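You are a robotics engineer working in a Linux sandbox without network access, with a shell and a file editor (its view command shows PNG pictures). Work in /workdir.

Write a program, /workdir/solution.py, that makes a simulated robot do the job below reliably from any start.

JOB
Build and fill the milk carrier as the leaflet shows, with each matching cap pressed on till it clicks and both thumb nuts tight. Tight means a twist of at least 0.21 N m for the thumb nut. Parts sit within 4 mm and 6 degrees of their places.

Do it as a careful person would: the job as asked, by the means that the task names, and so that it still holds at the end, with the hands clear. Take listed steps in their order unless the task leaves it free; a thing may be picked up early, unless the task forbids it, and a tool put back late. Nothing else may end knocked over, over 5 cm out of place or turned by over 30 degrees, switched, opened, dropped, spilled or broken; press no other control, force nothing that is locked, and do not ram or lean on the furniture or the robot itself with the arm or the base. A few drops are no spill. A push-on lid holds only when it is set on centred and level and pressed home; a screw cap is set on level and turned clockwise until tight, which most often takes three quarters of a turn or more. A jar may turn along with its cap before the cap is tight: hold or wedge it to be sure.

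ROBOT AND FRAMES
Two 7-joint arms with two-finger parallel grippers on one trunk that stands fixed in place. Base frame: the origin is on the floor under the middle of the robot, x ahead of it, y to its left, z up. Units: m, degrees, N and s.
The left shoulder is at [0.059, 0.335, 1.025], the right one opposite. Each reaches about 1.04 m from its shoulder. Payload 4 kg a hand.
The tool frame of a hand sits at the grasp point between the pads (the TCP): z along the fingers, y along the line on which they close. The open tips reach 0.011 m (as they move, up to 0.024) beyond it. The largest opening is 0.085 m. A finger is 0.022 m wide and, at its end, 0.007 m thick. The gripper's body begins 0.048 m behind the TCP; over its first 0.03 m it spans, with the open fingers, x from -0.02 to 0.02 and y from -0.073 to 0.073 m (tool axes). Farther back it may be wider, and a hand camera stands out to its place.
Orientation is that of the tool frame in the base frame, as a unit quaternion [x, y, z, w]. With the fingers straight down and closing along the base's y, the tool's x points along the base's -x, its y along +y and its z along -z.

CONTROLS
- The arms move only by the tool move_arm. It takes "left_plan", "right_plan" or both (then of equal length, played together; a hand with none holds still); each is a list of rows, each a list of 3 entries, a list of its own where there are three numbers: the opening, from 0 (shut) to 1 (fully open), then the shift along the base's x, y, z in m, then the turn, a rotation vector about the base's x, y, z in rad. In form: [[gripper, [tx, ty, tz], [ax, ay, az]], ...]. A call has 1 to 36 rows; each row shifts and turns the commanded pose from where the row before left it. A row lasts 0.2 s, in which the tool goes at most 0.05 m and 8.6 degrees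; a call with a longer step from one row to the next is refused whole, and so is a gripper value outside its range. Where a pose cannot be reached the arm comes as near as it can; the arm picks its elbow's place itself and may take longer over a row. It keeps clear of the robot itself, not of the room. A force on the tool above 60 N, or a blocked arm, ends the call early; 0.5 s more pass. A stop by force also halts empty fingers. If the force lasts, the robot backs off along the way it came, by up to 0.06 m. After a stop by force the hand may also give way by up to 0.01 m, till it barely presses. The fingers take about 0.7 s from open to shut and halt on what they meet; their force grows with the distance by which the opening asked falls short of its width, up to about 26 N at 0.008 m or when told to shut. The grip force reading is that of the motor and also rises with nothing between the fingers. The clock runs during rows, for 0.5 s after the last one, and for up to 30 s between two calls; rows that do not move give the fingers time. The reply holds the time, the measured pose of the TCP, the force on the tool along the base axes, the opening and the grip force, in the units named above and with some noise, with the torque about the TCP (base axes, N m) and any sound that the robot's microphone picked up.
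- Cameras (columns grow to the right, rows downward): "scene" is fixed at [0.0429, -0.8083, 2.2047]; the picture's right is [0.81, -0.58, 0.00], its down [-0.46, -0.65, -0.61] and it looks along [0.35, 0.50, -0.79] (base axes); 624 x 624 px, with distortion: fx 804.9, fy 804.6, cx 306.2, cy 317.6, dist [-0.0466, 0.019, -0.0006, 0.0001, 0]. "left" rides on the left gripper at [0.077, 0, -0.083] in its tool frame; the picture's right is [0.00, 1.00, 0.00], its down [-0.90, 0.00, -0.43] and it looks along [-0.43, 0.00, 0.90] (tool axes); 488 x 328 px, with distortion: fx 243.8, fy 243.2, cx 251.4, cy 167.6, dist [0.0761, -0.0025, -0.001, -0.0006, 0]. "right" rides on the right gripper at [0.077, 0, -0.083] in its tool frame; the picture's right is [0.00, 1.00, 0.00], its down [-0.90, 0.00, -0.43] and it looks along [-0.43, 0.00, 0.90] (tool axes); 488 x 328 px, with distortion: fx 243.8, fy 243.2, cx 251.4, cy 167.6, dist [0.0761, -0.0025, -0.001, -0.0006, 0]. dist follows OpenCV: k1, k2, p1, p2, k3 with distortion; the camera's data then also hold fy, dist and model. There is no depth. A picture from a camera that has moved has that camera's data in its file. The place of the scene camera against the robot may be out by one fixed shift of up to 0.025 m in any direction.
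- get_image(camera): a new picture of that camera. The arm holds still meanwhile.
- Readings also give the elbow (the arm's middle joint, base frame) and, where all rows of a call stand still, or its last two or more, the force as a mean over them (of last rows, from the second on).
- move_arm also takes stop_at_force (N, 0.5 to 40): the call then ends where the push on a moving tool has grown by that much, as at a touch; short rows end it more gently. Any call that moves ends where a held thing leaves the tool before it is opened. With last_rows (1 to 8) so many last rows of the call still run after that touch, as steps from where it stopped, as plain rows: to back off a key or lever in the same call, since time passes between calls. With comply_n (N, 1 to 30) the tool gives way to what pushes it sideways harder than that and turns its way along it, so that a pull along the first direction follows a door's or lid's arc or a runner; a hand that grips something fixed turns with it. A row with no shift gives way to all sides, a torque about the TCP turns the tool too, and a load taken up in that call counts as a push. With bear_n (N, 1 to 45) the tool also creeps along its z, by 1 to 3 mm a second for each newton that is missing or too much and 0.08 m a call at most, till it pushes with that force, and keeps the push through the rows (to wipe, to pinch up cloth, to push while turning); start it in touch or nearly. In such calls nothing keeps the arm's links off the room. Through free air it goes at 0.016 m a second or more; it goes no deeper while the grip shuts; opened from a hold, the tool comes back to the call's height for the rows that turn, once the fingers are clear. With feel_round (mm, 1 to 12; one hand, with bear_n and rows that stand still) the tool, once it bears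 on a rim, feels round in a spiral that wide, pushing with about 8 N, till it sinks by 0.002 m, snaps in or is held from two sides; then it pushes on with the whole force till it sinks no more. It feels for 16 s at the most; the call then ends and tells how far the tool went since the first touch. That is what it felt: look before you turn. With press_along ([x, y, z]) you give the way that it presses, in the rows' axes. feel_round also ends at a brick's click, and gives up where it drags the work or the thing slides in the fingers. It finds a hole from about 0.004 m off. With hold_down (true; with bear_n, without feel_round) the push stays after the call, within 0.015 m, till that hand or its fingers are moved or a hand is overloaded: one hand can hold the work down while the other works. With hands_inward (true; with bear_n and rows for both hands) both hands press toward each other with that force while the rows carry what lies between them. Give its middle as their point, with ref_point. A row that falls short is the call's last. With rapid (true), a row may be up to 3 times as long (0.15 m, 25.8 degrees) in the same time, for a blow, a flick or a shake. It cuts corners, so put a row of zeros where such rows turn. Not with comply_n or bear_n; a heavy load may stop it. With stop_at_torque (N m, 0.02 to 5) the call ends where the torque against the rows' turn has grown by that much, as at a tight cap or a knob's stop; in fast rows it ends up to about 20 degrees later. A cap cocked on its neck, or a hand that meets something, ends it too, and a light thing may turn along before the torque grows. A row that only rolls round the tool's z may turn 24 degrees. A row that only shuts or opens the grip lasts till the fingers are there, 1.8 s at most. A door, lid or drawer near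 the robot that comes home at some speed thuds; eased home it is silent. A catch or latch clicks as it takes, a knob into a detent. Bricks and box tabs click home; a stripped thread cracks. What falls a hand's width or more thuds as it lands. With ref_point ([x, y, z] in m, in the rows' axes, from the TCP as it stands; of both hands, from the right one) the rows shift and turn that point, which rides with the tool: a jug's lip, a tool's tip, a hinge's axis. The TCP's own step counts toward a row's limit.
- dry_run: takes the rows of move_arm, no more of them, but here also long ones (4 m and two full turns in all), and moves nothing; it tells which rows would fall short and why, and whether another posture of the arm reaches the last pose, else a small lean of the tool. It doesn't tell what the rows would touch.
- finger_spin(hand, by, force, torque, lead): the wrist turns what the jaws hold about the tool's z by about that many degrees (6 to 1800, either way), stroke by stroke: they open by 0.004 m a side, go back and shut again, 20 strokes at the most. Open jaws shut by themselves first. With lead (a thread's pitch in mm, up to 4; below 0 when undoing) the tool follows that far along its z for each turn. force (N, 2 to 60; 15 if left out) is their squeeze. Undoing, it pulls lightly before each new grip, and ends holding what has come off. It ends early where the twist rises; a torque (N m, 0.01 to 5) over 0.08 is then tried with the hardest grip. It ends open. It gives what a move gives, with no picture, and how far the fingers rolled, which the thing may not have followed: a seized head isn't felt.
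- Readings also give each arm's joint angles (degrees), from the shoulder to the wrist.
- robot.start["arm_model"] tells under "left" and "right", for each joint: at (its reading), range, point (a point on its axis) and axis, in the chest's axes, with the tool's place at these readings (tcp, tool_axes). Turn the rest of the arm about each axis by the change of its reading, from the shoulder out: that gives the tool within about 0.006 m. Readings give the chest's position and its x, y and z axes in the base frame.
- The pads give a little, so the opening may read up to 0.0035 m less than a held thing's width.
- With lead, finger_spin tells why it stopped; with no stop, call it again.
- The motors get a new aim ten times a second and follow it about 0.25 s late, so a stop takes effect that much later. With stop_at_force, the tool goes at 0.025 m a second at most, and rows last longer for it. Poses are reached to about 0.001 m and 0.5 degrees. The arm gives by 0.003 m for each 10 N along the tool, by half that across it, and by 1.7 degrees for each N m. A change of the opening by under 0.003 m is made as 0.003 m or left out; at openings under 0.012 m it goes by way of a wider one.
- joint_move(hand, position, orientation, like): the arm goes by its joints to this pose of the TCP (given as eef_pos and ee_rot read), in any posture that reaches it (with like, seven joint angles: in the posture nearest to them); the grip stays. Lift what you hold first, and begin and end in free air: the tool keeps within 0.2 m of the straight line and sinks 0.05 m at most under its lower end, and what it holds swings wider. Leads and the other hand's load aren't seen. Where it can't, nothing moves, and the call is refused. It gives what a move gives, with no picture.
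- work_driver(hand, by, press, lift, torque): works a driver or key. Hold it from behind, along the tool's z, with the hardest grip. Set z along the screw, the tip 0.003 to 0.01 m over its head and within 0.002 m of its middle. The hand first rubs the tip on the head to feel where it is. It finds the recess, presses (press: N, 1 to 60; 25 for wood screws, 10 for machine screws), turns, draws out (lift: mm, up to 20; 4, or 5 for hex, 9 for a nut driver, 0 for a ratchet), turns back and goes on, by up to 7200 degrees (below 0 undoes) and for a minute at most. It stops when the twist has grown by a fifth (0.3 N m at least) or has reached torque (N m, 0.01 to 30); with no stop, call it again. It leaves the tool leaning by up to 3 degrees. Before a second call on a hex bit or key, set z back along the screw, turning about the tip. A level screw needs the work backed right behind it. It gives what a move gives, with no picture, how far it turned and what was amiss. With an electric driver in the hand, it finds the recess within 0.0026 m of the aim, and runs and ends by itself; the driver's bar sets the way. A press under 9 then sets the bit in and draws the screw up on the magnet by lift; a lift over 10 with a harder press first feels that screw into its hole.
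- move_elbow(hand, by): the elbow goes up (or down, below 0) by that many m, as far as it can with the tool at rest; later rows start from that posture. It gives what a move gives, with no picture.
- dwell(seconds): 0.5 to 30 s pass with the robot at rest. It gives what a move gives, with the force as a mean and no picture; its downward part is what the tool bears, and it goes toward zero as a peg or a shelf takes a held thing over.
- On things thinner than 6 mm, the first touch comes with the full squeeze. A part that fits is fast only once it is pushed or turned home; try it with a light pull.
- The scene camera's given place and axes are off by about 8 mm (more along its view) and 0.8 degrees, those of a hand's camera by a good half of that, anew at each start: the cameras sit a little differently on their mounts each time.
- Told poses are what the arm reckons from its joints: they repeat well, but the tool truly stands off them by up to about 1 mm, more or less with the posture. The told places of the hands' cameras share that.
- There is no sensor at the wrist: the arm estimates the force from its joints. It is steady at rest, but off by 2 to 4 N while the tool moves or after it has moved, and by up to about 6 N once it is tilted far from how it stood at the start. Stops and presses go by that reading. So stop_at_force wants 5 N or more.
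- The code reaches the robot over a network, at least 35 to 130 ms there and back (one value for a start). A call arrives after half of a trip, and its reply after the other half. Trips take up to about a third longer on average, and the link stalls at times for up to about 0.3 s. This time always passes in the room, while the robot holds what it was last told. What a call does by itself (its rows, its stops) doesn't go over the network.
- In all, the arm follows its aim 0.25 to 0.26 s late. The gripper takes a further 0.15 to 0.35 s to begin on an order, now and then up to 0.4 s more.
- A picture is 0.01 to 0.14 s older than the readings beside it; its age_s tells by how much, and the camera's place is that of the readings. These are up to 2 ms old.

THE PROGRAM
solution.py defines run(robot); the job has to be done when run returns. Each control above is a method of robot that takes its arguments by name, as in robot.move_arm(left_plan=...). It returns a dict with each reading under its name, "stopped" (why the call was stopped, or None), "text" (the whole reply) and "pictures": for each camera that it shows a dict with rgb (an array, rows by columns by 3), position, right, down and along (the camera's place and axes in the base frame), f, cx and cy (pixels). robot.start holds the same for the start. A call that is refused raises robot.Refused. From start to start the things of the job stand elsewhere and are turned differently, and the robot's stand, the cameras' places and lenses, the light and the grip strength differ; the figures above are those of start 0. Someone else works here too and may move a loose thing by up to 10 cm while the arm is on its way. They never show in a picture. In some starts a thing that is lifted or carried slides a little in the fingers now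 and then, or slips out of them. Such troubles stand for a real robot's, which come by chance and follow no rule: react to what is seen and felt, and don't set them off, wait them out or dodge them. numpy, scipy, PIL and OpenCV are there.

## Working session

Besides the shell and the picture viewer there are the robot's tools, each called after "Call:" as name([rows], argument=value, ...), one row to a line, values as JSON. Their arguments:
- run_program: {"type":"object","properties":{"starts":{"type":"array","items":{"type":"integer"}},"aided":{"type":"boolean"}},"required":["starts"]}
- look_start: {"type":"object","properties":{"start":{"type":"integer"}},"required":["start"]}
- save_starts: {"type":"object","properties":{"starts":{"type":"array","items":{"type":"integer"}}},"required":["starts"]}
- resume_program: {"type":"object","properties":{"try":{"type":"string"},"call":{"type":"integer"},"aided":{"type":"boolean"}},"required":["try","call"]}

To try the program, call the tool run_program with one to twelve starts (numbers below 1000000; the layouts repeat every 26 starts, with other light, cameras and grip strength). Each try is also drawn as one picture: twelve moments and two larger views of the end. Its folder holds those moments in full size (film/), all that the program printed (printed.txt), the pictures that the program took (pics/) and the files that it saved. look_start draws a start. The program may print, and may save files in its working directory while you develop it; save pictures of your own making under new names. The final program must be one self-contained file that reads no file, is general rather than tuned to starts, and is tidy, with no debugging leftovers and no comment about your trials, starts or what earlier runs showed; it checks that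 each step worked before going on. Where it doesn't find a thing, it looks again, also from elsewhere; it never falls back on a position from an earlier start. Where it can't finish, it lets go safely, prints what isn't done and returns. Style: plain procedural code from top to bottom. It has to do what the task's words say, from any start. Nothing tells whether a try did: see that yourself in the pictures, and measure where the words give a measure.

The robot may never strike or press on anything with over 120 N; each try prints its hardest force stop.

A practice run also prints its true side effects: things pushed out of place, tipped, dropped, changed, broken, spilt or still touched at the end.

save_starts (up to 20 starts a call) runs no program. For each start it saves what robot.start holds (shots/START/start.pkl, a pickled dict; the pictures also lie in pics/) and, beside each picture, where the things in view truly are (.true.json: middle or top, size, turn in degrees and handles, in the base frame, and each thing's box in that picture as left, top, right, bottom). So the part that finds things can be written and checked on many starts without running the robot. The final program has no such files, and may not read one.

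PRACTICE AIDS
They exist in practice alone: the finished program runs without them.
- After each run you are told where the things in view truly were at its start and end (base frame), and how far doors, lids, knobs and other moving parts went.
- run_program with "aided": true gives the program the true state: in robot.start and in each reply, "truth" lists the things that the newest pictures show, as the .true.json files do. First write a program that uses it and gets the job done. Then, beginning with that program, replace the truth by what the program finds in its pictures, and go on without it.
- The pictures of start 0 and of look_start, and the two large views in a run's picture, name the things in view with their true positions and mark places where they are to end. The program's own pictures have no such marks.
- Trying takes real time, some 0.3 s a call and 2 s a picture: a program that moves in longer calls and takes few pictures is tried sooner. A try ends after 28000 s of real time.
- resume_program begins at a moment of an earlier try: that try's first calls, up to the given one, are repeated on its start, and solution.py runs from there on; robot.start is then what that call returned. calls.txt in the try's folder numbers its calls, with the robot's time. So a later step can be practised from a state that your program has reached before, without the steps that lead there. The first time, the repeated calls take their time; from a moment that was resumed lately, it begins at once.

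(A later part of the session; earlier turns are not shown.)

```bash
cd /workdir && cat src/a_base.py src/b_models.py
```

```text
"""Build the milk carrier, fill it, cap the bottles and screw the handle on.

Things are modelled as boxes and edges. Colours find them, their edges give their exact
places, and every move is checked against the boxes before it is made.
Lengths are in metres and angles in radians. A "frame" is a 4 x 4 pose. A "pose" of a hand is
(x, y, z, twist, lean about x, lean about y), where twist is the heading of its camera side.
"""
import itertools
from collections import namedtuple

import cv2
import numpy as np
from scipy.optimize import least_squares
from scipy.sparse import csr_matrix
from scipy.sparse.csgraph import dijkstra
from scipy.spatial import cKDTree
from scipy.spatial.transform import Rotation

DEG = np.pi / 180
TABLE = 0.74
SIDES = ("left", "right")
DOWN = np.diag([1.0, -1.0, -1.0])
UP = np.array([0, 0, 1.0, 0, 0, 0])
NOTHING = np.zeros((0, 4, 4))
WIDEST = 0.085
WRIST, UPPER_ARM, FOREARM = 0.3097, 0.4208, 0.3143
CAMERA_AT = np.array([0.077, 0.0, -0.083])
CAMERA_AXES = np.array([[0, 1, 0], [-0.9027, 0, -0.4303], [-0.4303, 0, 0.9027]]).T

DICE = np.random.default_rng(1)
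STATE = {}   # the robot and its last reply
HANDS = {}   # for each hand: shoulder, aim, opening, camera mount, what it holds and how
THINGS = {}  # for each thing found: its kind and its frame


class Trouble(Exception):
    """A step could not be done."""


class Blocked(Trouble):
    """There is no clear way to a pose."""


class Dropped(Trouble):
    """A thing has left the fingers; the arguments are its name and the hand."""


# ---------------------------------------------------------------- geometry

def frame(x=0.0, y=0.0, z=0.0, yaw=0.0, tilt=(0.0, 0.0)):
    result = np.eye(4)
    result[:3, :3] = cv2.Rodrigues(np.array([0.0, 0.0, yaw]))[0] @ cv2.Rodrigues(np.array([*tilt, 0.0], float))[0]
    result[:3, 3] = x, y, z
    return result


def random_frames(places):
    result = np.tile(np.eye(4), (len(places), 1, 1))
    result[:, :3, :3], result[:, :3, 3] = Rotation.from_quat(DICE.normal(size=(len(places), 4))).as_matrix(), places
    return result


def placed(where, points):
    return np.asarray(points) @ where[:3, :3].T + where[:3, 3]


def yaw_of(where):
    return np.arctan2(where[1, 0], where[0, 0])


def wrapped(angle, period=2 * np.pi):
    return (angle + period / 2) % period - period / 2


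def unit(vectors):
    return vectors / (np.linalg.norm(vectors, axis=-1, keepdims=True) + 1e-12)


def box(x0, x1, y0, y1, z0, z1):
    """A box as a matrix whose columns are its three half axes and its middle."""
    result = np.diag([abs(x1 - x0) / 2, abs(y1 - y0) / 2, abs(z1 - z0) / 2, 1.0])
    result[:3, 3] = (x0 + x1) / 2, (y0 + y1) / 2, (z0 + z1) / 2
    return result


def beam(start, end, across):
    """A box from start to end with the half axis `across` and a third one of across[3]."""
    result = np.eye(4)
    along = (np.array(end) - start) / 2
    result[:3] = np.column_stack([along, across[:3], unit(np.cross(along, across[:3])) * across[3], along + start])
    return result


def cylinder(radius, z0, z1):
    return [frame(yaw=k * 45 * DEG) @ box(-0.96 * radius, 0.96 * radius, -0.4 * radius, 0.4 * radius, z0, z1)
            for k in range(4)]


def gaps(moving, fixed, far=0.03):
    """For each set of boxes in `moving`, its least distance from the `fixed` boxes, up to `far`."""
    result = np.full(len(moving), far)
    if not len(fixed):
        return result
    apart = np.abs(moving[:, :, None, :3, 3] - fixed[:, :3, 3])
    apart -= np.abs(moving[:, :, None, :3, :3]).sum(-1) + np.abs(fixed[:, :3, :3]).sum(-1)
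    k, i, j = np.nonzero(apart.max(-1) < far)
    a, b = moving[k, i, :3], fixed[j, :3]
    rows_a, rows_b = a[:, :, :3].transpose(0, 2, 1), b[:, :, :3].transpose(0, 2, 1)
    crossed = np.cross(unit(rows_a)[:, :, None], unit(rows_b)[:, None]).reshape(-1, 9, 3)
    axes = unit(np.concatenate([rows_a, rows_b, crossed + 1e-9], 1))
    gap = np.abs(axes @ (a - b)[:, :, 3:])[..., 0] - np.abs(axes @ a[:, :, :3]).sum(2) - np.abs(axes @ b[:, :, :3]).sum(2)
    np.minimum.at(result, k, gap.max(1))
    return result


def clear_of(points, boxes):
    """How far each point lies outside all the boxes."""
    result = np.ones(len(points))
    for each in boxes:
        result = np.minimum(result, (np.abs((points - each[:3, 3]) @ unit(each[:3, :3].T).T) - np.linalg.norm(each[:3, :3], axis=0)).max(1))
    return result


def lowest_of(boxes):
    return (boxes[..., 2, 3] - np.abs(boxes[..., 2, :3]).sum(-1)).min(-1)


def hidden(eye, points, boxes, slack=0.0015):
    """Which points a box hides from the eye."""
    if not len(boxes):
        return np.zeros(len(points), bool)
    inverse = np.linalg.inv(boxes)
    start = inverse[:, :3, :3] @ eye + inverse[:, :3, 3]
    step = np.einsum("bij,pj->pbi", inverse[:, :3, :3], points - eye) + 1e-12
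    near, far = (-np.sign(step) - start) / step, (np.sign(step) - start) / step
    through = np.minimum(far.min(2), 1) - np.maximum(near.max(2), 0)
    return through.max(1) * np.linalg.norm(points - eye, axis=1) > slack


# ---------------------------------------------------------------- the hands

def tip_of(opening):
    """How far the finger tips reach beyond the TCP."""
    return np.sqrt(0.0602 ** 2 - (opening / 2 - 0.0047) ** 2) - 0.0358


def hand_boxes(opening):
    tip, half, swing = tip_of(opening), opening / 2, 0.8 * (1 - opening / WIDEST) - 0.119
    boxes = [box(-0.02, 0.02, -0.045, 0.045, -0.08, -0.048), box(-0.0375, 0.0375, -0.044, 0.044, -0.14, -0.075),
             box(-0.056, -0.03, -0.025, 0.025, -0.118, -0.08), box(0.03, 0.1, -0.016, 0.016, -0.118, -0.08),
             box(-0.047, 0.083, -0.047, 0.047, -0.175, -0.133), box(-0.046, 0.046, -0.046, 0.046, -0.36, -0.175)]
    for s in (-1, 1):
        knuckle = np.array([0, s * (0.0306 + 0.0317 * np.cos(swing)), -0.083 + 0.0317 * np.sin(swing)])
        boxes += [box(-0.011, 0.011, s * half, s * (half + 0.008), tip - 0.038, tip),
                  box(-0.009, 0.009, s * half, s * (half + 0.0145), tip - 0.038, tip - 0.008),
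                  box(-0.0195, 0.0195, s * (half + 0.001), s * (half + 0.031), tip - 0.06, tip - 0.038),
                  beam([0, s * (half + 0.025), tip - 0.048], knuckle, [0.0195, 0, 0, 0.0075]),
                  box(-0.0195, 0.0195, s * 0.03, knuckle[1] + s * 0.0075, -0.095, knuckle[2] + 0.007)]
    return np.array(boxes)


def frames_of(poses):
    poses = np.atleast_2d(poses)
    result = np.tile(np.eye(4), (len(poses), 1, 1))
    turn = Rotation.from_rotvec(poses[:, 3:4] * [0, 0, 1]) * Rotation.from_rotvec(poses[:, [4, 5, 5]] * [1, 1, 0])
    result[:, :3, :3] = turn.as_matrix() @ DOWN
    result[:, :3, 3] = poses[:, :3]
    return result


def frame_of(pose):
    return frames_of(pose)[0]


def azimuth(side, point):
    away = np.asarray(point)[..., :2] - HANDS[side]["shoulder"][:2]
    return np.arctan2(away[..., 1], away[..., 0])


def poses_of(side, frames, twist_near=None):
    """The poses for tool frames, with the twist that keeps the last joint nearest to its middle."""
    frames = np.reshape(frames, (-1, 4, 4))
    turn = Rotation.from_matrix(frames[:, :3, :3] @ DOWN)
    near = azimuth(side, frames[:, :3, 3] - WRIST * frames[:, :3, 2]) if twist_near is None else twist_near
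    twist = near + wrapped(2 * np.arctan2(*turn.as_quat().T[2:]) - near)
    lean = (Rotation.from_rotvec(-twist[:, None] * [0, 0, 1]) * turn).as_rotvec()
    return np.column_stack([frames[:, :3, 3], twist, lean[:, :2]])


def pose_of(side, where, twist_near=None):
    return poses_of(side, where, twist_near)[0]


def other(side):
    return SIDES[side == "left"]


def parking(side):
    heading = HANDS[side]["heading"]
    return np.array([*(HANDS[side]["shoulder"][:2] + 0.41 * np.array([np.cos(heading), np.sin(heading)])), 1.04, heading, 0, 0])


def limits(side, poses):
    """With the elbow on top, the margins of the wrist's distance from the shoulder and from the parked hand, of the upper arm's rise and of the wrist's bend and roll."""
    poses = np.atleast_2d(poses)
    frames = frames_of(poses)
    across, along = frames[:, :3, 0], frames[:, :3, 2]
    wrist = frames[:, :3, 3] - WRIST * along
    line = wrist - HANDS[side]["shoulder"]
    distance = np.linalg.norm(line, axis=1)
    line = unit(line)
    cosine = np.clip((distance ** 2 + FOREARM ** 2 - UPPER_ARM ** 2) / (2 * distance * FOREARM), -1, 1)[:, None]
    forearm = cosine * line - np.sqrt(1 - cosine ** 2) * unit([0, 0, 1] - line * line[:, 2:])
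    bend = np.arccos(np.clip((forearm * along).sum(1), -1, 1))
    rough = poses[:, 3] - azimuth(side, wrist)
    roll = rough + wrapped(np.arctan2((np.cross(across, forearm) * along).sum(1), (across * forearm).sum(1)) - rough)
    upper = distance[:, None] * line - FOREARM * forearm
    rise = np.arctan2(upper[:, 2], (upper[:, :2] * unit(line[:, :2])).sum(1))
    parked = np.linalg.norm(wrist[:, :2] - parking(other(side))[:2], axis=1)
    return np.array([0.727 - distance, distance - 0.35, parked - 0.24, 0.2 * (83 * DEG - rise),
                     0.2 * (113 * DEG - bend), 0.2 * (bend - 18 * DEG), 0.2 * (167 * DEG - np.abs(roll))])


def reach(side, poses):
    """How far inside the arm's easy reach the poses lie; below zero they lie outside it."""
    return limits(side, poses).min(0)


def between(poses, step=0.045, turn=8 * DEG):
    """The poses after the first one, with as many put between them as the steps need."""
    result = []
    for a, b in zip(poses[:-1], poses[1:]):
        count = int(max(1, np.ceil(np.linalg.norm((b - a)[:3]) / step - 1e-6), np.ceil(np.linalg.norm((b - a)[3:]) / turn - 1e-6)))
        while count > 1 and turned(np.linspace(a, b, count + 1)).max() > turn:
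            count += 1
        result.extend(np.linspace(a, b, count + 1)[1:])
    return np.array(result)


def gone(poses):
    """The length of the way up to each pose, with turns counted as the way of a point on a part's rim."""
    return np.concatenate([[0], np.cumsum(np.linalg.norm(np.diff(poses, axis=0) * [1, 1, 1, 0.15, 0.15, 0.15], axis=1))])


def evenly(poses, step):
    """Poses at even steps along the way through these, after the first one, starting and ending gently."""
    way = gone(poses)
    times = np.linspace(0, 1, int(way[-1] / step) + 4)
    speeds = np.minimum(np.minimum(times[1:], 1 - times[:-1]) * len(times), 3)
    return np.column_stack([np.interp(np.cumsum(speeds) / speeds.sum() * way[-1], way, values) for values in np.transpose(poses)])


def turns(poses):
    axes = frames_of(poses)[:, :3, :3]
    return Rotation.from_matrix(axes[1:] @ axes[:-1].transpose(0, 2, 1)).as_rotvec()


def turned(poses):
    return np.linalg.norm(turns(poses), axis=1)


def tool(side):
    """The tool frame as the arm last read it."""
    reply = STATE["reply"]
    result = np.eye(4)
    result[:3, :3] = Rotation.from_quat(reply[side + "_ee_rot"]).as_matrix()
    result[:3, 3] = reply[side + "_eef_pos"]
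    return result


def reading(side, name):
    return np.array(STATE["reply"][side + "_" + name], float)


def read_pose(side):
    roll = HANDS[side]["roll sign"] * reading(side, "joint angles")[6] * DEG
    where = tool(side)
    return pose_of(side, where, azimuth(side, where[:3, 3] - WRIST * where[:3, 2]) + roll)


def begin(robot):
    STATE.clear()
    THINGS.clear()
    STATE.update(robot=robot, reply=robot.start, clicks=0, misses=0)
    chest = np.array(robot.start["chest axes"], float)
    for side in SIDES:
        model = robot.start["arm_model"][side]
        HANDS[side] = {"shoulder": robot.start["chest position"] + np.array(model["point"][1]) @ chest,
                       "roll sign": -np.sign(np.dot(model["axis"][6], model["tool_axes"][2])),
                       "opening": WIDEST, "mount": np.zeros(6), "holds": None, "hold": None, "grip": np.eye(4)}
        HANDS[side]["aim"] = read_pose(side)
        HANDS[side]["heading"] = azimuth(side, HANDS[side]["aim"])


def rows_for(side, path):
    """The arm takes rows to four decimals, so they are rounded in such a way that the errors don't add up."""
    grip = float(np.clip(HANDS[side]["opening"] / WIDEST, 0, 1))
    sums = np.hstack([path[:, :3], np.cumsum(np.vstack([np.zeros(3), turns(path)]), axis=0)])
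    return [[grip, row[:3], row[3:]] for row in np.diff(sums.round(4), axis=0).round(4).tolist()]


def take_reply(reply):
    STATE["reply"] = reply
    STATE["clicks"] += "snap" in str(reply.get("heard"))
    for side, hand in HANDS.items():
        if hand["holds"]:
            THINGS[hand["holds"]]["at"] = tool(side) @ hand["grip"]
    return reply


def play(paths, **options):
    """Lead each hand along its path of poses. Returns why the arms were stopped, or None."""
    plans = {side: rows_for(side, path) for side, path in paths.items()}
    for first in range(0, max(map(len, plans.values())), 36):
        stopped = take_reply(STATE["robot"].move_arm(**{side + "_plan": rows[first:first + 36] for side, rows in plans.items()}, **options))["stopped"]
        if stopped:
            break
    for side, path in paths.items():
        error = pose_of(side, tool(side), path[-1, 3]) - path[-1]
        if not stopped and "bear_n" not in options and (np.abs(error).max() > 0.04 or np.linalg.norm(error[:3]) > 0.007):
            stopped = "fell short"
        if stopped and "row's line" in stopped:
            line = np.vstack([path[0], between(path, 0.0002, 0.2 * DEG)])
            HANDS[side]["aim"] = line[np.argmin(np.linalg.norm((line - path[-1] - error) * [1, 1, 1, 0.03, 0.03, 0.03], axis=1))]
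        else:
            HANDS[side]["aim"] = read_pose(side) if stopped or "bear_n" in options else path[-1]
    return stopped


def move(side, *poses, step=0.045, turn=8 * DEG, rest=0, opening=None, **options):
    """Go through the poses in straight lines and rest for some rows. Returns why the arm was stopped, or None."""
    hand = HANDS[side]
    if opening is not None:
        hand["opening"] = opening
    path = np.array([hand["aim"], *between([hand["aim"], *poses], step, turn)])
    return play({side: np.concatenate([path, np.tile(path[-1], (rest if poses else max(rest, 1), 1))])}, **options)

# ---------------------------------------------------------------- the things

# Each colour is a range of log(red / green), log(green / blue) and log brightness, against the table's grey.
COLOURS = {"grey": (-0.07, 0.07, -0.09, 0.09, -1.0, 0.55), "white": (-0.13, 0.12, -0.2, 0.15, 0.08, 9),
           "wood": (0.1, 0.36, 0.2, 0.5, -0.9, 9), "brown": (0.18, 0.45, 0.05, 0.3, -1.2, 0.3),
           "red": (0.42, 9, -0.15, 0.42, -1.6, 9), "green": (-9, -0.2, 0.12, 9, -1.2, 9),
           "olive": (-0.3, -0.03, 0.1, 0.5, -1.3, 0.5), "blue": (-9, -0.22, -9, -0.1, -1.2, 9),
           "yellow": (-0.1, 0.42, 0.55, 9, -0.6, 9), "cream": (-0.15, 0.3, 0.25, 9, 0.35, 9),
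           "brass": (0, 0.5, 0.62, 9, -1.4, 9), "dark": (-9, 9, -9, 9, -9, -0.35), "dull": (-0.1, 0.1, -0.12, 0.16, -1.2, 0.6)}


def colours(*names):
    return sum(2 ** list(COLOURS).index(name) for name in names)


def circle(radius, x=0.0, y=0.0, count=24):
    angles = np.arange(count) * 2 * np.pi / count
    return np.column_stack([x + radius * np.cos(angles), y + radius * np.sin(angles)])


def oblong(half_x, half_y, x=0.0, y=0.0, corner=0.0):
    cut = [(half_x, half_y - corner), (half_x - corner, half_y)] if corner else [(half_x, half_y)]
    half = np.array(cut + [(-a, b) for a, b in cut[::-1]])
    return np.vstack([half, -half]) + [x, y]


def prism(outline, low, high, upright=False, ends=(0, 1), sides=True, spacing=0.004, shortest=0.0):
    """Points on the edges of a prism over a counter-clockwise outline; an upright one lies in the x-z plane.

    Each row holds the point, the edge's direction, the normals of its two faces and their widths.
    """
    outline = np.column_stack([outline, np.zeros(len(outline))])
    steps = np.roll(outline, -1, 0) - outline
    lengths, up = np.linalg.norm(steps, axis=1), np.array([0, 0, 1.0])
    normals = np.cross(unit(steps), up)
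    lines = []
    for i, start in enumerate(outline):
        if lengths[i] > shortest:
            lines += [(start + up * (low, high)[end], steps[i], up * (2 * end - 1), normals[i],
                       np.ptp(outline @ normals[i]), high - low) for end in ends]
        if sides:
            lines.append((start + up * low, up * (high - low), normals[i - 1], normals[i], lengths[i - 1], lengths[i]))
    rows = []
    for start, step, first, second, *widths in lines:
        count = max(1, int(np.linalg.norm(step) / spacing))
        rows += [[*(start + step * (k + 0.5) / count), *unit(step), *first, *second, *widths] for k in range(count)]
    rows = np.array(rows)
    if upright:
        rows[:, :12] = (rows[:, :12].reshape(-1, 4, 3)[:, :, [0, 2, 1]] * [1, -1, 1]).reshape(-1, 12)
    return rows


def ring(radius, height, count=12):
    return prism(circle(radius, count=count), height - 0.005, height, ends=(1,), sides=False)


def probes(*groups):
    """Points with the colours expected there, from (colours, points in plan, height).

    Colours below zero are ones that must not be there. Each group counts alike. The first point is the key one.
    On round things, x points to the camera.
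    """
    return np.array([[x, y, z, tint, 1 / len(plan) / len(groups)] for tint, plan, z in groups for x, y in plan])


def kind(boxes, edges, samples=None, height=TABLE, symmetry=0):
    """`height` is that of its frame on the table, `symmetry` the turn after which it looks the same, 0 for round things."""
    edges = np.vstack(edges)
    return {"boxes": np.array(boxes), "edges": edges, "probes": samples, "height": height, "symmetry": symmetry,
            "radius": np.linalg.norm(edges[:, :2], axis=1).max()}


def cross_edges(places, y0, y1, z, count):
    """Short edges across a board at these places on each side of its middle, closely sampled so that they weigh against its long ones."""
    return np.array([[s * x, y, z, 0, 1, 0, 0, 0, 1, 0, 0, -1, 1, 1]
                     for x in places for s in (-1, 1) for y in np.linspace(y0 + 0.0015, y1 - 0.0015, count)])


def board(length, thickness, height, slots=(), top=()):
    """A plain board, with slots given as (left, right, mouth, end) and with the places of the short edges across its top."""
    edges = [prism(oblong(length / 2, thickness / 2), 0, height), cross_edges([length / 2, *top], -thickness / 2, thickness / 2, height, 9)]
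    for left, right, mouth, end in slots:
        slot = prism(oblong((right - left) / 2, abs(end - mouth) / 2, (left + right) / 2, (mouth + end) / 2)[::-1], -thickness / 2, thickness / 2, True, sides=False, spacing=0.002)
        edges[0] = edges[0][(np.abs(edges[0][:, 2] - mouth) > 1e-4) | (edges[0][:, 0] < left) | (edges[0][:, 0] > right)]
        edges.append(slot[np.abs(slot[:, 2] - mouth) > 0.003])
    return kind([box(-length / 2, length / 2, -thickness / 2, thickness / 2, 0, height)], edges, symmetry=np.pi)


def end_board():
    boxes = [box(-0.083, 0.083, -0.005, 0.005, 0, 0.079), box(-0.0242, 0.0242, -0.005, 0.005, 0.079, 0.16)]
    half = [(0.083, 0), (0.083, 0.079), (0.0242, 0.166)]
    edges = [prism(half + [(-x, z) for x, z in half[::-1]], -0.005, 0.005, True)]
    edges[0] = edges[0][(edges[0][:, 2] < 0.162) | (np.abs(edges[0][:, 0]) > 0.011)]
    for s in (-1, 1):
        boxes += [beam([s * 0.0623, 0, 0.065], [s * 0.0038, 0, 0.152], [0, 0.005, 0, 0.025]),
                  box(s * 0.01, s * 0.0242, -0.005, 0.005, 0.16, 0.166), box(s * 0.0285, s * 0.0515, -0.005, 0.005, -0.012, 0),
                  box(s * 0.0075, s * 0.063, 0.005, 0.011, 0, 0.071), box(s * 0.075, s * 0.083, 0.005, 0.011, 0, 0.071)]
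        edges.append(prism(oblong(0.0277, 0.003, s * 0.0353, 0.008), 0, 0.071, ends=(1,), sides=False, shortest=0.01))
    edges += [cross_edges([x], -0.005, 0.005, z, 7) for x, z in ((0.01, 0.1603), (0.0101, 0.1633), (0.0242, 0.165), (0.083, 0.0783))]
    edges += [cross_edges([0.0831], -0.005, 0.011, 0.0005, 9), cross_edges([0.008, 0.063, 0.0757, 0.0815], 0.006, 0.011, 0.071, 4)]
    return kind(boxes, edges, height=TABLE + 0.012, symmetry=2 * np.pi)


def bore(radius, low, high, count=8):
    """The rims of a round hole, as far as they can be seen from its two ends."""
    return prism(circle(radius, count=count)[::-1], low, high, sides=False)


def disc(radius, tint, boxes, edges):
    return kind(boxes, edges, probes((tint, circle(0.65 * radius, count=8), 0.016), (colours("dull"), circle(radius + 0.016, count=12), 0.007)))


def patch(places, heights, depth):
    return list(itertools.product(places, (-depth, depth), heights))


def pad_strips():
    """The light strips on the sides of the shut pads, with x toward the wrist and z toward the camera."""
    edges = np.vstack([prism(oblong(0.017, 0.0025, -0.0037, s * 0.00323), 0, 0.011, ends=(1,), sides=False, spacing=0.0015) for s in (-1, 1)])
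    edges[:, 9:] = 0, 0, -1, 1, 1
    return kind([box(-0.024, 0.01, -0.005, 0.005, 0, 0.001)], [edges], symmetry=np.pi)


GREY, WHITE, WOOD, BLUE, OLIVE = map(colours, ("grey", "white", "wood", "blue", "olive"))
PAINT = colours("red", "green")
MORTISES = [(x, y) for x in (-0.04, 0.04) for y in (-0.091, 0.091)]
ROD, ROD_TOP = 0.108, 0.193
SHEET, PADS = frame(tilt=(0, 30 * DEG)), frame(tilt=(0, 90 * DEG))
KINDS = {
    "floor": kind([box(-0.088, 0.088, -0.124, 0.124, -0.016, 0)]
                  + [box(-0.003, 0.003, y - 0.003, y + 0.003, 0, ROD_TOP) for y in (-ROD, ROD)],
                  [prism(oblong(0.088, 0.124, corner=0.01), -0.016, 0, ends=(1,), sides=False, shortest=0.02, spacing=0.005)]
                  + [prism(oblong(0.0125, 0.0056, *at)[::-1], -0.016, 0, ends=(1,), sides=False) for at in MORTISES],
                  probes((WOOD, np.vstack([[0, 0], oblong(0.078, 0.114, corner=0.05), oblong(0.078, 0.114)]), 0),
                         (-WOOD, oblong(0.1, 0.136, corner=0.05), -0.008), (colours("dark"), MORTISES, 0)),
                  TABLE + 0.016, np.pi),
    "rack": kind([box(-0.1, 0.1, -0.089, 0.182, 0, 0.018)],
                 [prism(oblong(0.1, 0.1355, y=0.0465), 0, 0.018, ends=(1,), sides=False, spacing=0.006)],
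                 probes((colours("wood", "brown"), [(0, 0)] + [(x, y) for x in (-0.02, 0.02) for y in (0.11, 0.158)], 0.06),
                        (OLIVE, [(x, y) for x in (0, -0.07, 0.07) for y in (0.036, 0.07)], 0.07),
                        (WOOD, [(x, y) for x in (-0.092, 0.092) for y in (-0.08, -0.04, 0.02, 0.06)], 0.02),
                        (GREY, [(x, y) for x in (-0.118, 0.118) for y in (-0.07, 0, 0.06)] + [(-0.06, -0.1), (0.06, -0.1)], 0.01)),
                 symmetry=2 * np.pi),
    "table": kind([box(-0.4, 0.8, 0, 0.2, 0, 1.0), box(0, 0.8, -1.2, 0, -0.05, -0.001)],
                  [prism([(0, 0), (0, -0.8), (0.001, -0.001), (0.5, 0)], -0.001, 0, ends=(1,), sides=False, spacing=0.012)],
                  probes((GREY, [(0.025, -0.025), (0.15, -0.025), (0.3, -0.025), (0.45, -0.025)], 0),
                         (GREY, [(0.015, -0.1 * k) for k in range(1, 9)], 0),
                         (-GREY, [(0.1 * k, 0.012) for k in range(5)], 0),
                         (-GREY, [(-0.015, -0.1 * k) for k in range(1, 9)], 0)), symmetry=2 * np.pi),
    "leaflet": kind([SHEET @ box(0, 0.004, -0.21, 0.21, 0, 0.3)],
                    [prism([(0, 0.21), (0, -0.21), (0.001, -0.21), (0.001, 0.21)], 0, 0.001, ends=(1,), sides=False, shortest=0.1, spacing=0.008)],
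                    probes((WHITE, [(0.007, 0.05 * k) for k in (0, -4, -3, -2, -1, 1, 2, 3, 4)], 0.012),
                           (GREY, [(-0.012, 0.05 * k) for k in range(-4, 5)], 0),
                           (WHITE, [(0.03, -0.203), (0.03, 0.203)], 0.052), (GREY, [(0.02, -0.225), (0.02, 0.225)], 0.035)),
                    symmetry=2 * np.pi),
    "pads": pad_strips(),
    "end board": end_board(),
    "long divider": board(0.171, 0.012, 0.06, [(x - 0.0035, x + 0.0035, 0.06, 0.03) for x in (-0.018, 0.018)], (0.013, 0.023)),
    "side board": board(0.171, 0.008, 0.07),
    "short divider": board(0.128, 0.006, 0.06, [(-0.0065, 0.0065, 0, 0.03)]),
    "block": kind([box(-0.026, 0.026, -0.0115, 0.0115, 0, 0.098), box(-0.006, 0.006, -0.006, 0.006, 0.098, 0.104)],
                  [prism(circle(0.004, count=16) + np.repeat(oblong(0.0228, 0.0087), 4, 0), 0.001, 0.099, ends=()),
                   prism(oblong(0.0267, 0.0126, corner=0.003), 0.001, 0.099, sides=False, spacing=0.002, shortest=0.01), ring(0.0085, 0.104, 20)],
                  probes((BLUE, np.vstack([[0, 0], oblong(0.02, 0.007)]), 0.04), (BLUE, oblong(0.02, 0.007), 0.099), (WHITE, [(0, 0)], 0.104),
                         (-BLUE, oblong(0.036, 0.022, corner=0.015), 0.11)), symmetry=np.pi),
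    "bottle": kind(cylinder(0.027, 0, 0.1) + cylinder(0.022, 0.1, 0.116) + cylinder(0.0165, 0.116, 0.14),
                   [ring(0.0166, 0.1396, 36), prism(circle(0.0271), 0.043, 0.084, spacing=0.006), prism(circle(0.0268), 0.001, 0.04, ends=(0,), sides=False)],
                   probes((PAINT, [(0.026, 0), (0.023, -0.013), (0.023, 0.013)], 0.052), (PAINT, [(0.026, 0), (0.017, -0.019), (0.017, 0.019)], 0.075),
                          (-PAINT, [(0.027, 0)], 0.015), (-PAINT, [(0.025, 0), (0, -0.034), (0, 0.034)], 0.1),
                          (WHITE | GREY, circle(0.012, count=6), 0.14), (WHITE, circle(0.012, count=6), 0.14))),
    "cap": disc(0.02, PAINT, cylinder(0.02, 0, 0.016), [prism(circle(0.02), 0, 0.016), bore(0.0175, 0, 0.014, 24)[::2]]),
    "nut": disc(0.014, colours("yellow", "cream"), cylinder(0.014, 0.006, 0.016) + cylinder(0.007, 0, 0.006),
                [prism(circle(0.014), 0.006, 0.016), prism(circle(0.007, count=16), 0, 0.006, ends=(0,)), bore(0.0035, 0, 0.016)]),
    "bar": kind([box(-0.12, 0.12, -0.0085, 0.0085, 0, 0.016)],
                [prism(oblong(0.12, 0.0085), 0, 0.016)] + [bore(0.004, 0, 0.016, 16) + np.eye(14)[0] * x for x in (-ROD, ROD)],
                probes((colours("brown"), [(0.023 * k, 0) for k in (0, -5, -4, -3, -2, -1, 1, 2, 3, 4, 5)], 0.014),
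                       (colours("dull"), [(x, y) for x in (-0.09, 0, 0.09) for y in (-0.022, 0.022)], 0.008),
                       (colours("dull"), [(-0.132, 0), (0.132, 0)], 0.008)), symmetry=np.pi),
}
# For each part, colours (below zero: ones that must not show) and points at its skin that have them. The lettering tells which way up a side board is.
DYES = {"end board": [(-GREY, patch((-0.06, 0, 0.06), (0.01, 0.04, 0.08), 0.005) + patch((0,), (0.115, 0.15), 0.005))],
        "long divider": [(-GREY, patch((-0.08, -0.04, 0, 0.04, 0.08), (0.005, 0.055), 0.005))],
        "side board": [(OLIVE, patch((-0.08, -0.04, 0, 0.04, 0.08), (0.005, 0.065), 0.003)), (-OLIVE, patch(np.arange(-5.5, 6) / 100, (0.029,), 0.004))],
        "short divider": [(-GREY, patch((-0.058, -0.02, 0.02, 0.058), (0.005, 0.055), 0.002))],
        "bar": [(-GREY, patch(np.linspace(-0.115, 0.115, 9), (0.003, 0.013), 0.005))],
        "block": [(BLUE, patch((-0.022, 0.022), (0.004, 0.035, 0.065, 0.096), 0.009)), (-BLUE, patch((-0.004, 0.004), (0.102,), 0.004))],
        "bottle": [(PAINT, [(x, y, z) for x, y in circle(0.026, count=12) for z in (0.048, 0.079)])],
        "cap": [(PAINT, [(x, y, z) for x, y in circle(0.017, count=8) for z in (0.003, 0.013)])],
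        "nut": [(colours("yellow", "cream", "brass"), [(x, y, z) for x, y in circle(0.0115, count=8) for z in (0.008, 0.014)])]}
# The boards in the rack: name, kind and the place of each one's foot.
RACK = [("short divider 1", "short divider", -0.068, 0.005), ("short divider 2", "short divider", -0.036, 0.005),
        ("long divider", "long divider", 0.0, 0.005), ("side board 1", "side board", 0.036, 0.005),
        ("side board 2", "side board", 0.07, 0.005), ("end board 1", "end board", 0.11, 0.018), ("end board 2", "end board", 0.158, 0.018)]
PLAIN = ("long divider", "side board", "short divider", "bar")
LOOSE = {"block": 2, "bottle": 4, "bar": 1, "cap": 4, "nut": 2}


def add_thing(name, of_kind, where, on=None):
    THINGS[name] = {"kind": of_kind, "at": where, "on": on, "doubts": 0}


def named(of_kind):
    return sorted(name for name, thing in THINGS.items() if thing["kind"] == of_kind)


def members(name):
    """A thing and the parts that it carries, as the rack and the floor do."""
    return [name] + [part for part, thing in THINGS.items() if thing["on"] == name]


def loose_things():
    held = [hand["holds"] for hand in HANDS.values()]
    return [name for name, thing in THINGS.items() if thing["kind"] in LOOSE and not thing["on"] and name not in held]


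def is_astray(name):
    """Whether a part is neither in the rack or the carrier nor upright on the table."""
    where = THINGS[name]["at"]
    return not THINGS[name]["on"] and (where[2, 2] < 0.998 or where[2, 3] > model_of(name)["height"] + 0.003)


def set_frame(name, where):
    shift = where @ np.linalg.inv(THINGS[name]["at"])
    for part in members(name):
        THINGS[part]["at"] = shift @ THINGS[part]["at"]


def model_of(name):
    return KINDS[THINGS[name]["kind"]]


def boxes_of(names):
    return np.concatenate([NOTHING] + [THINGS[name]["at"] @ model_of(name)["boxes"] for name in names])


def boxes_but(*names):
    return boxes_of([name for name in THINGS if name not in names])
```

```bash
cd /workdir && cat src/d_plan.py
```

```text
# ---------------------------------------------------------------- planning

# A way to hold a thing: its width between the pads, the room left on each side of it, the height of the finger tips on it,
# the places along it, the hand's leans and its turns against the thing, how far it is lifted straight up,
# the frame on the thing in which all this is measured, and how awkward the hold is.
Hold = namedtuple("Hold", "width spare height places leans turns lift face cost", defaults=((0,), range(-40, 46, 5), (0,), 0.012, np.eye(4), 0.0))
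HOLDS = {"end board": [Hold(0.01, 0.005, 0.133, (-0.034, -0.029, 0.029, 0.034), range(-30, 31, 3), (0, 180), 0.024)],
         "long divider": [Hold(0.012, 0.004, 0.037, (-0.045, -0.012, -0.006, 0, 0.006, 0.012, 0.045), range(-30, 31, 3), lift=0.022)],
         "side board": [Hold(0.008, 0.004, 0.04, np.arange(-0.04, 0.041, 0.01), lift=0.022)],
         "short divider": [Hold(0.006, 0.003, 0.03, (-0.03, -0.024, 0.024, 0.03), lift=0.022)],
         "block": [Hold(0.026, 0.006, 0.074), Hold(0.053, 0.005, 0.078, turns=(90,))],
         "bottle": [Hold(0.033, 0.007, 0.121)],
         "cap": [Hold(0.04, 0.007, 0.002)],
         "nut": [Hold(0.028, 0.007, 0.002)],
         "bar": [Hold(0.017, 0.004, 0.002, np.arange(-0.06, 0.061, 0.02))],
         "floor": [Hold(0.006, 0.01, ROD_TOP - 0.022, turns=(0, 30, -30))]}
# The parts by which a thing that has fallen over can be pinched, and along which of its axes.
PINCHES = {of_kind: [(KINDS[of_kind]["boxes"][0], axis) for axis in "yz"] for of_kind in PLAIN}
PINCHES.update({"end board": [(box(-0.04, 0.04, -0.005, 0.005, 0.079, 0.16), "y"), (box(-0.083, 0.083, -0.005, 0.011, 0, 0.071), "y"),
                              (box(-0.063, 0.063, 0.005, 0.011, 0, 0.071), "z")]
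                + [(box(x - 0.0115, x + 0.0115, -0.005, 0.005, -0.026, 0), "x") for x in (-0.04, 0.04)],
                "block": [(box(-0.0265, 0.0265, -0.013, 0.013, 0, 0.098), axis) for axis in "yx"],
                "bottle": [(box(-0.009, 0.009, -0.027, 0.027, 0.02, 0.09), "y")],
                "cap": [(box(-0.009, 0.009, -0.02, 0.02, 0, 0.016), "y"), (box(-0.02, 0.02, -0.009, 0.009, 0, 0.016), "z")],
                "nut": [(box(-0.009, 0.009, -0.014, 0.014, 0.006, 0.016), "y"), (box(-0.014, 0.014, -0.007, 0.007, 0, 0.016), "z")]})
CRUISE, HOVER, RAKE, MARGIN = TABLE + 0.16, 0.04, 0.07, 0.024


def obstacles(side):
    """The boxes of the things that a hand doesn't hold, and of the other hand."""
    idle = HANDS[other(side)]
    return np.concatenate([boxes_but(HANDS[side]["holds"]), frame_of(idle["aim"]) @ hand_boxes(idle["opening"])])


def outline_of(side):
    """The boxes of a hand and of what it holds, in its tool frame."""
    hand = HANDS[side]
    if not hand["holds"]:
        return hand_boxes(hand["opening"])
    return np.concatenate([hand_boxes(hand["hold"].width), hand["grip"] @ model_of(hand["holds"])["boxes"]])


def room(poses, outline, fixed, far=0.03):
    poses = np.atleast_2d(poses)
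    return np.concatenate([[]] + [gaps(frames_of(poses[first:first + 200])[:, None] @ outline, fixed, far) for first in range(0, len(poses), 200)])


def lowest(poses, outline):
    return lowest_of(frames_of(poses)[:, None] @ outline)


def within_reach(side, pose, margin=0.012):
    """The pose, leaned and shifted sideways as little as it takes to bring it well within reach."""
    steps = np.diag([0.01, 0.01, 0, 0, 2 * DEG, 2 * DEG])
    for _ in range(60):
        trials = pose + np.vstack([np.zeros(6), steps, -steps])
        best = np.argmax(np.minimum(limits(side, trials) - margin, 0).sum(0))
        if best == 0:
            break
        pose = trials[best]
    return pose


def strain(side, path, outline, fixed):
    """By how much a path leaves the arm's reach or comes nearer to things than its ends make it."""
    poses = np.vstack([path[0], between(path, 0.012, 4 * DEG)])
    free, inside = room(poses, outline, fixed, 0.02), reach(side, poses)
    way = gone(poses * [1, 1, 1, 0.3, 0.3, 0.3])
    needed = np.minimum(np.minimum(free[0] + 0.04 * way, free[-1] + 0.04 * (way[-1] - way)), 0.02) - 0.002
    return np.maximum(needed - free, 0) + np.maximum(min(inside[0], inside[-1], 0) - 0.001 - inside, 0)


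def route(side, goal):
    """The corners of a way to the goal: up above the loose things, across and down again."""
    start, outline, fixed = HANDS[side]["aim"], outline_of(side), obstacles(side)
    corners = np.array([start, (start + goal) / 2, goal])
    if np.linalg.norm((goal - start)[:2]) < 0.04 or lowest(corners, outline).min() > CRUISE:
        if not strain(side, [start, goal], outline, fixed).any():
            return [goal]
    best, least = None, np.inf
    for height in CRUISE + np.array([0, 0.045, 0.075, 0.11, 0.15]):
        via = corners
        for _ in range(2):
            via = np.array([within_reach(side, pose + UP * max(0, height - low)) for pose, low in zip(via, lowest(via, outline))])
        cost = strain(side, [start, *via, goal], outline, fixed).sum()
        if cost < least:
            best, least = via, cost
        if cost == 0:
            break
    for _ in range(400):
        if least == 0:
            break
        via = best + DICE.normal(size=(3, 6)) * [0.02, 0.02, 0.02, 0.15, 0.06, 0.06] * DICE.choice([0, 0, 0.3, 1, 2.5], (3, 1))
        cost = strain(side, [start, *via, goal], outline, fixed).sum() + np.maximum(CRUISE - 0.005 - lowest(via[1], outline)[0], 0)
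        if cost < least:
            best, least = via, cost
    if strain(side, [start, *best, goal], outline, fixed).max() > 0.004:
        raise Blocked("no clear way for the " + side + " hand")
    return [*best, goal]


def lowered(poses, outline, fixed, needed):
    """The poses at the least heights at which they have the room needed, and how far that is above their heights over the bare table."""
    poses = poses + UP * (TABLE + needed - lowest(poses, outline))[:, None]
    blocked, rise = np.flatnonzero(room(poses, outline, fixed) < needed), np.zeros(len(poses))
    rise[blocked] = 0.32
    for step in 0.32 / 2 ** np.arange(1, 7):
        rise[blocked] -= step * (room(poses[blocked] + UP * (rise[blocked, None] - step), outline, fixed) >= needed[blocked])
    return poses + UP * rise[:, None], rise


def hazard(places, rise):
    """How badly a thing would fare if it slipped there: worse from high up, worse on top of others, worst near the table's edge."""
    inside = placed(np.linalg.inv(THINGS["table"]["at"]), places)[:, 0]
    return 1 + 4 * (rise > 0) + rise / 0.04 + (np.maximum(0.11 - inside, 0) / 0.022) ** 2


def cheapest(places, costs, first, last):
    """The numbers of the nodes on the cheapest way through a grid with these places and costs per length; None if there is none."""
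    number = np.arange(costs.size).reshape(costs.shape)
    pairs = [(number[1:], number[:-1]), (number[:, 1:], number[:, :-1]), (number[1:, 1:], number[:-1, :-1]), (number[1:, :-1], number[:-1, 1:])]
    a, b = (np.concatenate([pair[k].ravel() for pair in pairs]) for k in (0, 1))
    weights = np.linalg.norm(places[a] - places[b], axis=1) * (costs.flat[a] + costs.flat[b])
    before = dijkstra(csr_matrix((weights + 1e-9, (a, b)), (costs.size,) * 2), False, last, True)[1]
    nodes = [first]
    while nodes[-1] not in (last, -9999):
        nodes.append(before[nodes[-1]])
    return nodes if nodes[-1] == last else None


def low_route(side, goal):
    """Poses that lead a loaded hand to the goal as low as is clear, and where it can over the open table; None if there are none."""
    start, outline, fixed = HANDS[side]["aim"], outline_of(side), obstacles(side)
    across = np.array([*unit(np.cross(UP[:3], (goal - start)[:3])), 0, 0, 0])
    grid = np.vstack([start, between([start, goal], 0.02, 6 * DEG)])[:, None] + np.arange(-12, 13)[:, None] * 0.02 * across
    poses, ends = grid.reshape(-1, 6), np.array([start, goal])
    away = np.linalg.norm((poses[:, None] - ends) * [1, 1, 0, 0.1, 0.1, 0.1], axis=2)
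    poses, rise = lowered(poses, outline, fixed, np.minimum((room(ends, outline, fixed) - 0.001 + 0.3 * away).min(1), MARGIN))
    costs = hazard((frames_of(poses) @ HANDS[side]["grip"])[:, :3, 3], rise) + np.maximum(0.01 - reach(side, poses), 0) * 1000
    nodes = cheapest(poses[:, :3], np.where(rise < 0.32, costs, np.inf).reshape(grid.shape[:2]), 12, len(poses) - 13)
    if nodes is None:
        return None
    path = np.vstack([start, poses[nodes], goal])
    path[2:-2, :2] = (path[1:-3, :2] + 2 * path[2:-2, :2] + path[3:-1, :2]) / 4
    way = gone(path * [1, 1, 0, 1, 1, 1])
    path[1:-1, 2] = (path[:, 2] - 5 * np.maximum(np.abs(way[1:-1, None] - way) - 0.015, 0)).max(1)
    path[2:-2] = [pose if reach(side, pose)[0] > 0.002 else within_reach(side, pose, 0.003) for pose in path[2:-2]]
    return path if strain(side, path, outline, fixed).max() < 0.006 else None


def tips_at(where, lean, opening):
    """The tool frame with the finger tips at this frame's origin, pointing down and leaning toward its x."""
    return where @ frame(tilt=(0, -lean)) @ np.diag([1.0, -1, -1, 1]) @ frame(z=-tip_of(opening))


def grips_of(hold, leans=None):
    """Tool frames in the thing's own frame, and how awkward each is."""
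    frames, costs = [], []
    for turn, place, lean in itertools.product(hold.turns, hold.places, np.array(hold.leans if leans is None else leans) * DEG):
        tips = hold.height + (0.011 if hold.height < 0.01 else 0.004) * abs(np.sin(lean))
        frames.append(tips_at(hold.face @ frame(place, 0, tips, turn * DEG), lean, hold.width))
        costs.append(0.006 * abs(lean - 5 * DEG) + 0.04 * abs(place) + 0.003 * (turn == 90) + hold.cost)
    return np.array(frames), np.array(costs) + DICE.normal(size=len(costs)) * 0.001 * min(STATE["misses"], 3)


def odd_holds(of_kind):
    """Holds from all sides and at several depths on the parts by which a thing can be pinched."""
    holds, leans, heart = [], np.arange(-45, 46, 15), KINDS[of_kind]["boxes"][:, :3, 3].mean(0)
    for (part, axis), quarter in itertools.product(PINCHES[of_kind], range(4)):
        face = {"x": frame(yaw=90 * DEG), "y": frame(), "z": frame(tilt=(90 * DEG, 0))}[axis] @ frame(tilt=(0, quarter * 90 * DEG))
        long, half, high = np.abs(face[:3, :3].T @ part[:3, :3]).sum(1)
        face[:3, 3] = part[:3, 3] - high * face[:3, 2]
        depths = [depth for depth in (0.024, 0.012, 2 * high - 0.002, 2 * high - 0.0035) if depth <= min(0.024, 2 * high + 0.007)]
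        places = np.linspace(0.006 - long, long - 0.006, 2 * int(np.ceil(long / 0.022)) + 1) if long > 0.016 else [0]
        for depth, place, turn in itertools.product(depths, places, (0, 180)):
            cost = 0.002 + 0.04 * np.linalg.norm(part[:3, 3] - heart) + 0.00003 / min(depth, 2 * high)
            hold = Hold(2 * half, min(0.004, WIDEST / 2 - half), 2 * high - depth, [place], leans[np.abs(leans) < (20 if depth < 0.011 else 50)], [turn], 0.02, face, cost)
            clear = gaps(grips_of(hold)[0][:, None] @ hand_boxes(hold.width + 0.004), KINDS[of_kind]["boxes"]) > 0.0012
            holds += [hold._replace(leans=hold.leans[clear])] * int(clear.any())
    return holds


def turns_of(of_kind):
    """The turns about the upright after which a thing looks the same."""
    step = KINDS[of_kind]["symmetry"] or 15 * DEG
    return np.array([frame(yaw=yaw) for yaw in np.arange(0, 2 * np.pi - 0.01, step)])


def backed(where, distance):
    """Tool frames drawn back along their fingers."""
    return where @ frame(z=-distance)


def rate(side, hold, paths, release, fixed):
    """How well a hand can follow each path of tool frames with the thing, and open and draw back at its frame number `release`."""
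    width, spare = hold[:2]
    shape = paths.shape[:-3]
    paths = paths.reshape(-1, *paths.shape[-3:])
    frames = np.concatenate([paths, paths[:, [release]], backed(paths[:, [release]], 0.02), backed(paths[:, [release]], HOVER)], 1)
    poses = poses_of(side, frames).reshape(len(paths), -1, 6)
    inside = reach(side, poses.reshape(-1, 6)).reshape(len(paths), -1).min(1) - (np.ptp(poses[..., 3], axis=1) > np.pi)
    merit, good = np.full(len(paths), -np.inf), np.flatnonzero(inside > 0)
    if len(good):
        free = np.minimum(room(poses[good, :-3].reshape(-1, 6), hand_boxes(width), fixed, 0.01).reshape(len(good), -1).min(1),
                          room(poses[good, -3:].reshape(-1, 6), hand_boxes(width + 2 * spare), fixed, 0.01).reshape(len(good), -1).min(1))
        roll = np.abs(poses[good, 0, 3] - azimuth(side, poses[good, 0]))
        merit[good] = np.where(free > 0.0015, np.minimum(free, 0.007) + 0.25 * np.minimum(inside[good], 0.02) - 0.0006 * roll, -np.inf)
    return merit.reshape(shape)


def plan(of_kind, where, ways, fixed, leans=None, holds=None):
    """The best hand and grip to take a thing and lead it along one of the ways (lists of its frames); None if there is none."""
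    same, best = turns_of(of_kind), None
    ways = np.concatenate([np.array(way) @ same[:, None] for way in ways])
    for side, hold in itertools.product(STATE["sides"], holds or HOLDS[of_kind]):
        grips, costs = grips_of(hold, leans)
        starts = np.array([where, frame(z=hold.lift) @ where]) @ same[:, None]
        taking = rate(side, hold, starts @ grips[:, None, None], 0, fixed)
        useful = np.flatnonzero(np.isfinite(taking.max(1)))
        if len(useful):
            giving = rate(side, hold, ways @ grips[useful, None, None], -1, fixed)
            merit = taking[useful].max(1) + giving.max(1) - costs[useful]
            i = np.argmax(merit)
            if merit[i] > (best["merit"] if best else -np.inf):
                turn = same[np.argmax(taking[useful[i]])]
                best = {"merit": merit[i], "side": side, "hold": hold, "grip": turn @ grips[useful[i]],
                        "way": ways[np.argmax(giving[i])] @ np.linalg.inv(turn)}
    return best


def grasps(of_kind, where, fixed, holds, sides):
    """The grips by which these hands can take a thing there or leave it there, best first; with no place given, all of them."""
    found = []
    for side, hold in itertools.product(sides, holds):
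        grips, costs = grips_of(hold)
        grips = turns_of(of_kind)[:, None] @ grips
        ease = np.zeros(grips.shape[:2]) if where is None else rate(side, hold, np.array([where, frame(z=hold.lift) @ where]) @ grips[:, :, None], 0, fixed)
        found += [{"merit": ease[i, j] - costs[j], "side": side, "hold": hold, "grip": grips[i, j]} for i, j in np.argwhere(np.isfinite(ease))]
    return sorted(found, key=lambda grasp: -grasp["merit"])


def swept_by(grasp):
    """The boxes that a hand fills as it comes wide open to a thing in the other hand, shuts on it and leaves it, in the thing's frame."""
    shut, wide = hand_boxes(grasp["hold"].width), hand_boxes(opened_for(grasp["hold"]))
    return grasp["grip"] @ np.concatenate([shut, wide, frame(z=-HOVER / 2) @ wide, frame(z=-HOVER) @ wide])


def opened_for(hold):
    return min(hold.width + 0.02, WIDEST)


def meeting_costs(frames, giver, taker, start):
    """How awkward and how hazardous it is to pass a thing at each of the frames; infinite where the arms can't."""
    wrists = {grasp["side"]: backed(frames @ grasp["grip"], WRIST)[:, :3, 3] for grasp in (giver, taker)}
    good = ((wrists["left"] - wrists["right"])[:, 1] > 0.28) & (np.minimum(*wrists.values()) > [0.25, -9, TABLE + 0.06]).all(1)
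    costs = hazard(frames[:, :3, 3], 2 * (frames[:, 2, 3] - TABLE))
    for grasp, first, weight in ((giver, pose_of(giver["side"], start @ giver["grip"]), 10), (taker, parking(taker["side"]), 3)):
        poses, drawn = (poses_of(grasp["side"], backed(frames @ grasp["grip"], distance)) for distance in (0, HOVER))
        inside = np.minimum(reach(grasp["side"], poses), reach(grasp["side"], drawn))
        good &= inside > 0.025
        costs += weight * np.linalg.norm((poses - first) * [1, 1, 1, 0.15, 0.15, 0.15], axis=1) - 60 * np.minimum(inside, 0.06)
    return np.where(good, costs, np.inf)


def meeting_place(giver, taker, start, fixed):
    """A frame for a thing, low over the table and not far from its start, at which both hands can hold it; None if there is none."""
    frames = random_frames(DICE.uniform([0.4, -0.5, TABLE + 0.05], [0.85, 0.5, TABLE + 0.32], (40000, 3)))
    boxes = np.concatenate([swept_by(giver), swept_by(taker)])
    for spread in (0.03, 0.02, 0.02, 0.01, 0):
        costs = meeting_costs(frames, giver, taker, start)
        clear = (where for where in frames[np.argsort(costs)[:min(np.isfinite(costs).sum(), 400)]] if gaps((where @ boxes)[None], fixed)[0] > 0.025)
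        best = list(itertools.islice(clear, 6))
        if not best or not spread:
            return best[0] if best else None
        frames = np.array(best + [moved(where, DICE.normal(size=6) * spread * np.repeat([1, 5], 3)) for where in best * 50])


def plan_passes(giver, start, stages, fixed):
    """Grips, one from each stage, by which a held thing is passed from hand to hand, each with the frame at which the hands meet; None if there are none."""
    if not stages:
        return []
    takers = [taker for taker in stages[0] if taker["side"] != giver["side"]]
    takers = [takers[i] for i in sorted(DICE.permutation(len(takers))[:600])]
    takers = (taker for taker in takers if gaps(swept_by(taker)[None], swept_by(giver), 0.003)[0] > 0.0025)
    for taker in itertools.islice(takers, 0, 12, 4):
        meeting = meeting_place(giver, taker, start, fixed)
        rest = None if meeting is None else plan_passes(taker, meeting, stages[1:], fixed)
        if rest is not None:
            return [dict(taker, meeting=meeting), *rest]
    return None


def plan_seating(of_kind, where, seats, floor, fixed):
    """A plan that brings a part to one of the seats. A nut needs an upright hand, to be turned."""
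    ways = [floor @ np.array(way) for seat in seats for way in ways_to(of_kind, seat)]
    return plan(of_kind, where, ways, fixed, (0,) if of_kind == "nut" else None)


def ways_to(of_kind, seat):
    """The ways by which a part goes to its seat, as frames on the carrier's floor."""
    if of_kind == "end board":
        return [[seat @ frame(0, 0.02, 0.055), seat @ frame(z=0.028), seat]]
    if of_kind in ("long divider", "side board"):
        inward = frame(-0.45 * seat[0, 3], 0, 0.1)
        return [[inward @ seat @ frame(yaw=yaw), seat @ frame(z=0.094), seat] for yaw in (-28 * DEG, 28 * DEG)]
    return [[seat @ frame(z={"cap": 0.055, "bar": 0.05, "nut": 0.028}.get(of_kind, 0.094)), seat]]


BOTTLE_SEATS = [(x, y, "red" if x * y > 0 else "green") for x in (-0.0355, 0.0355) for y in (0.0505, -0.0505)]
SEATS = {"end board": [frame(0, -0.091), frame(0, 0.091, yaw=np.pi)],
         "long divider": [frame(yaw=90 * DEG)],
         "side board": [frame(x, yaw=90 * DEG) for x in (0.069, -0.069)],
         "short divider": [frame(0, y) for y in (-0.018, 0.018)],
         "block": [frame(x) for x in (0.0355, -0.0355)],
         "bottle": [frame(x, y) for x, y, _ in BOTTLE_SEATS],
         "cap": [frame(x, y, 0.128) for x, y, _ in BOTTLE_SEATS],
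         "bar": [frame(z=0.16, yaw=90 * DEG)],
         "nut": [frame(0, y, 0.1815) for y in (-ROD, ROD)]}
```

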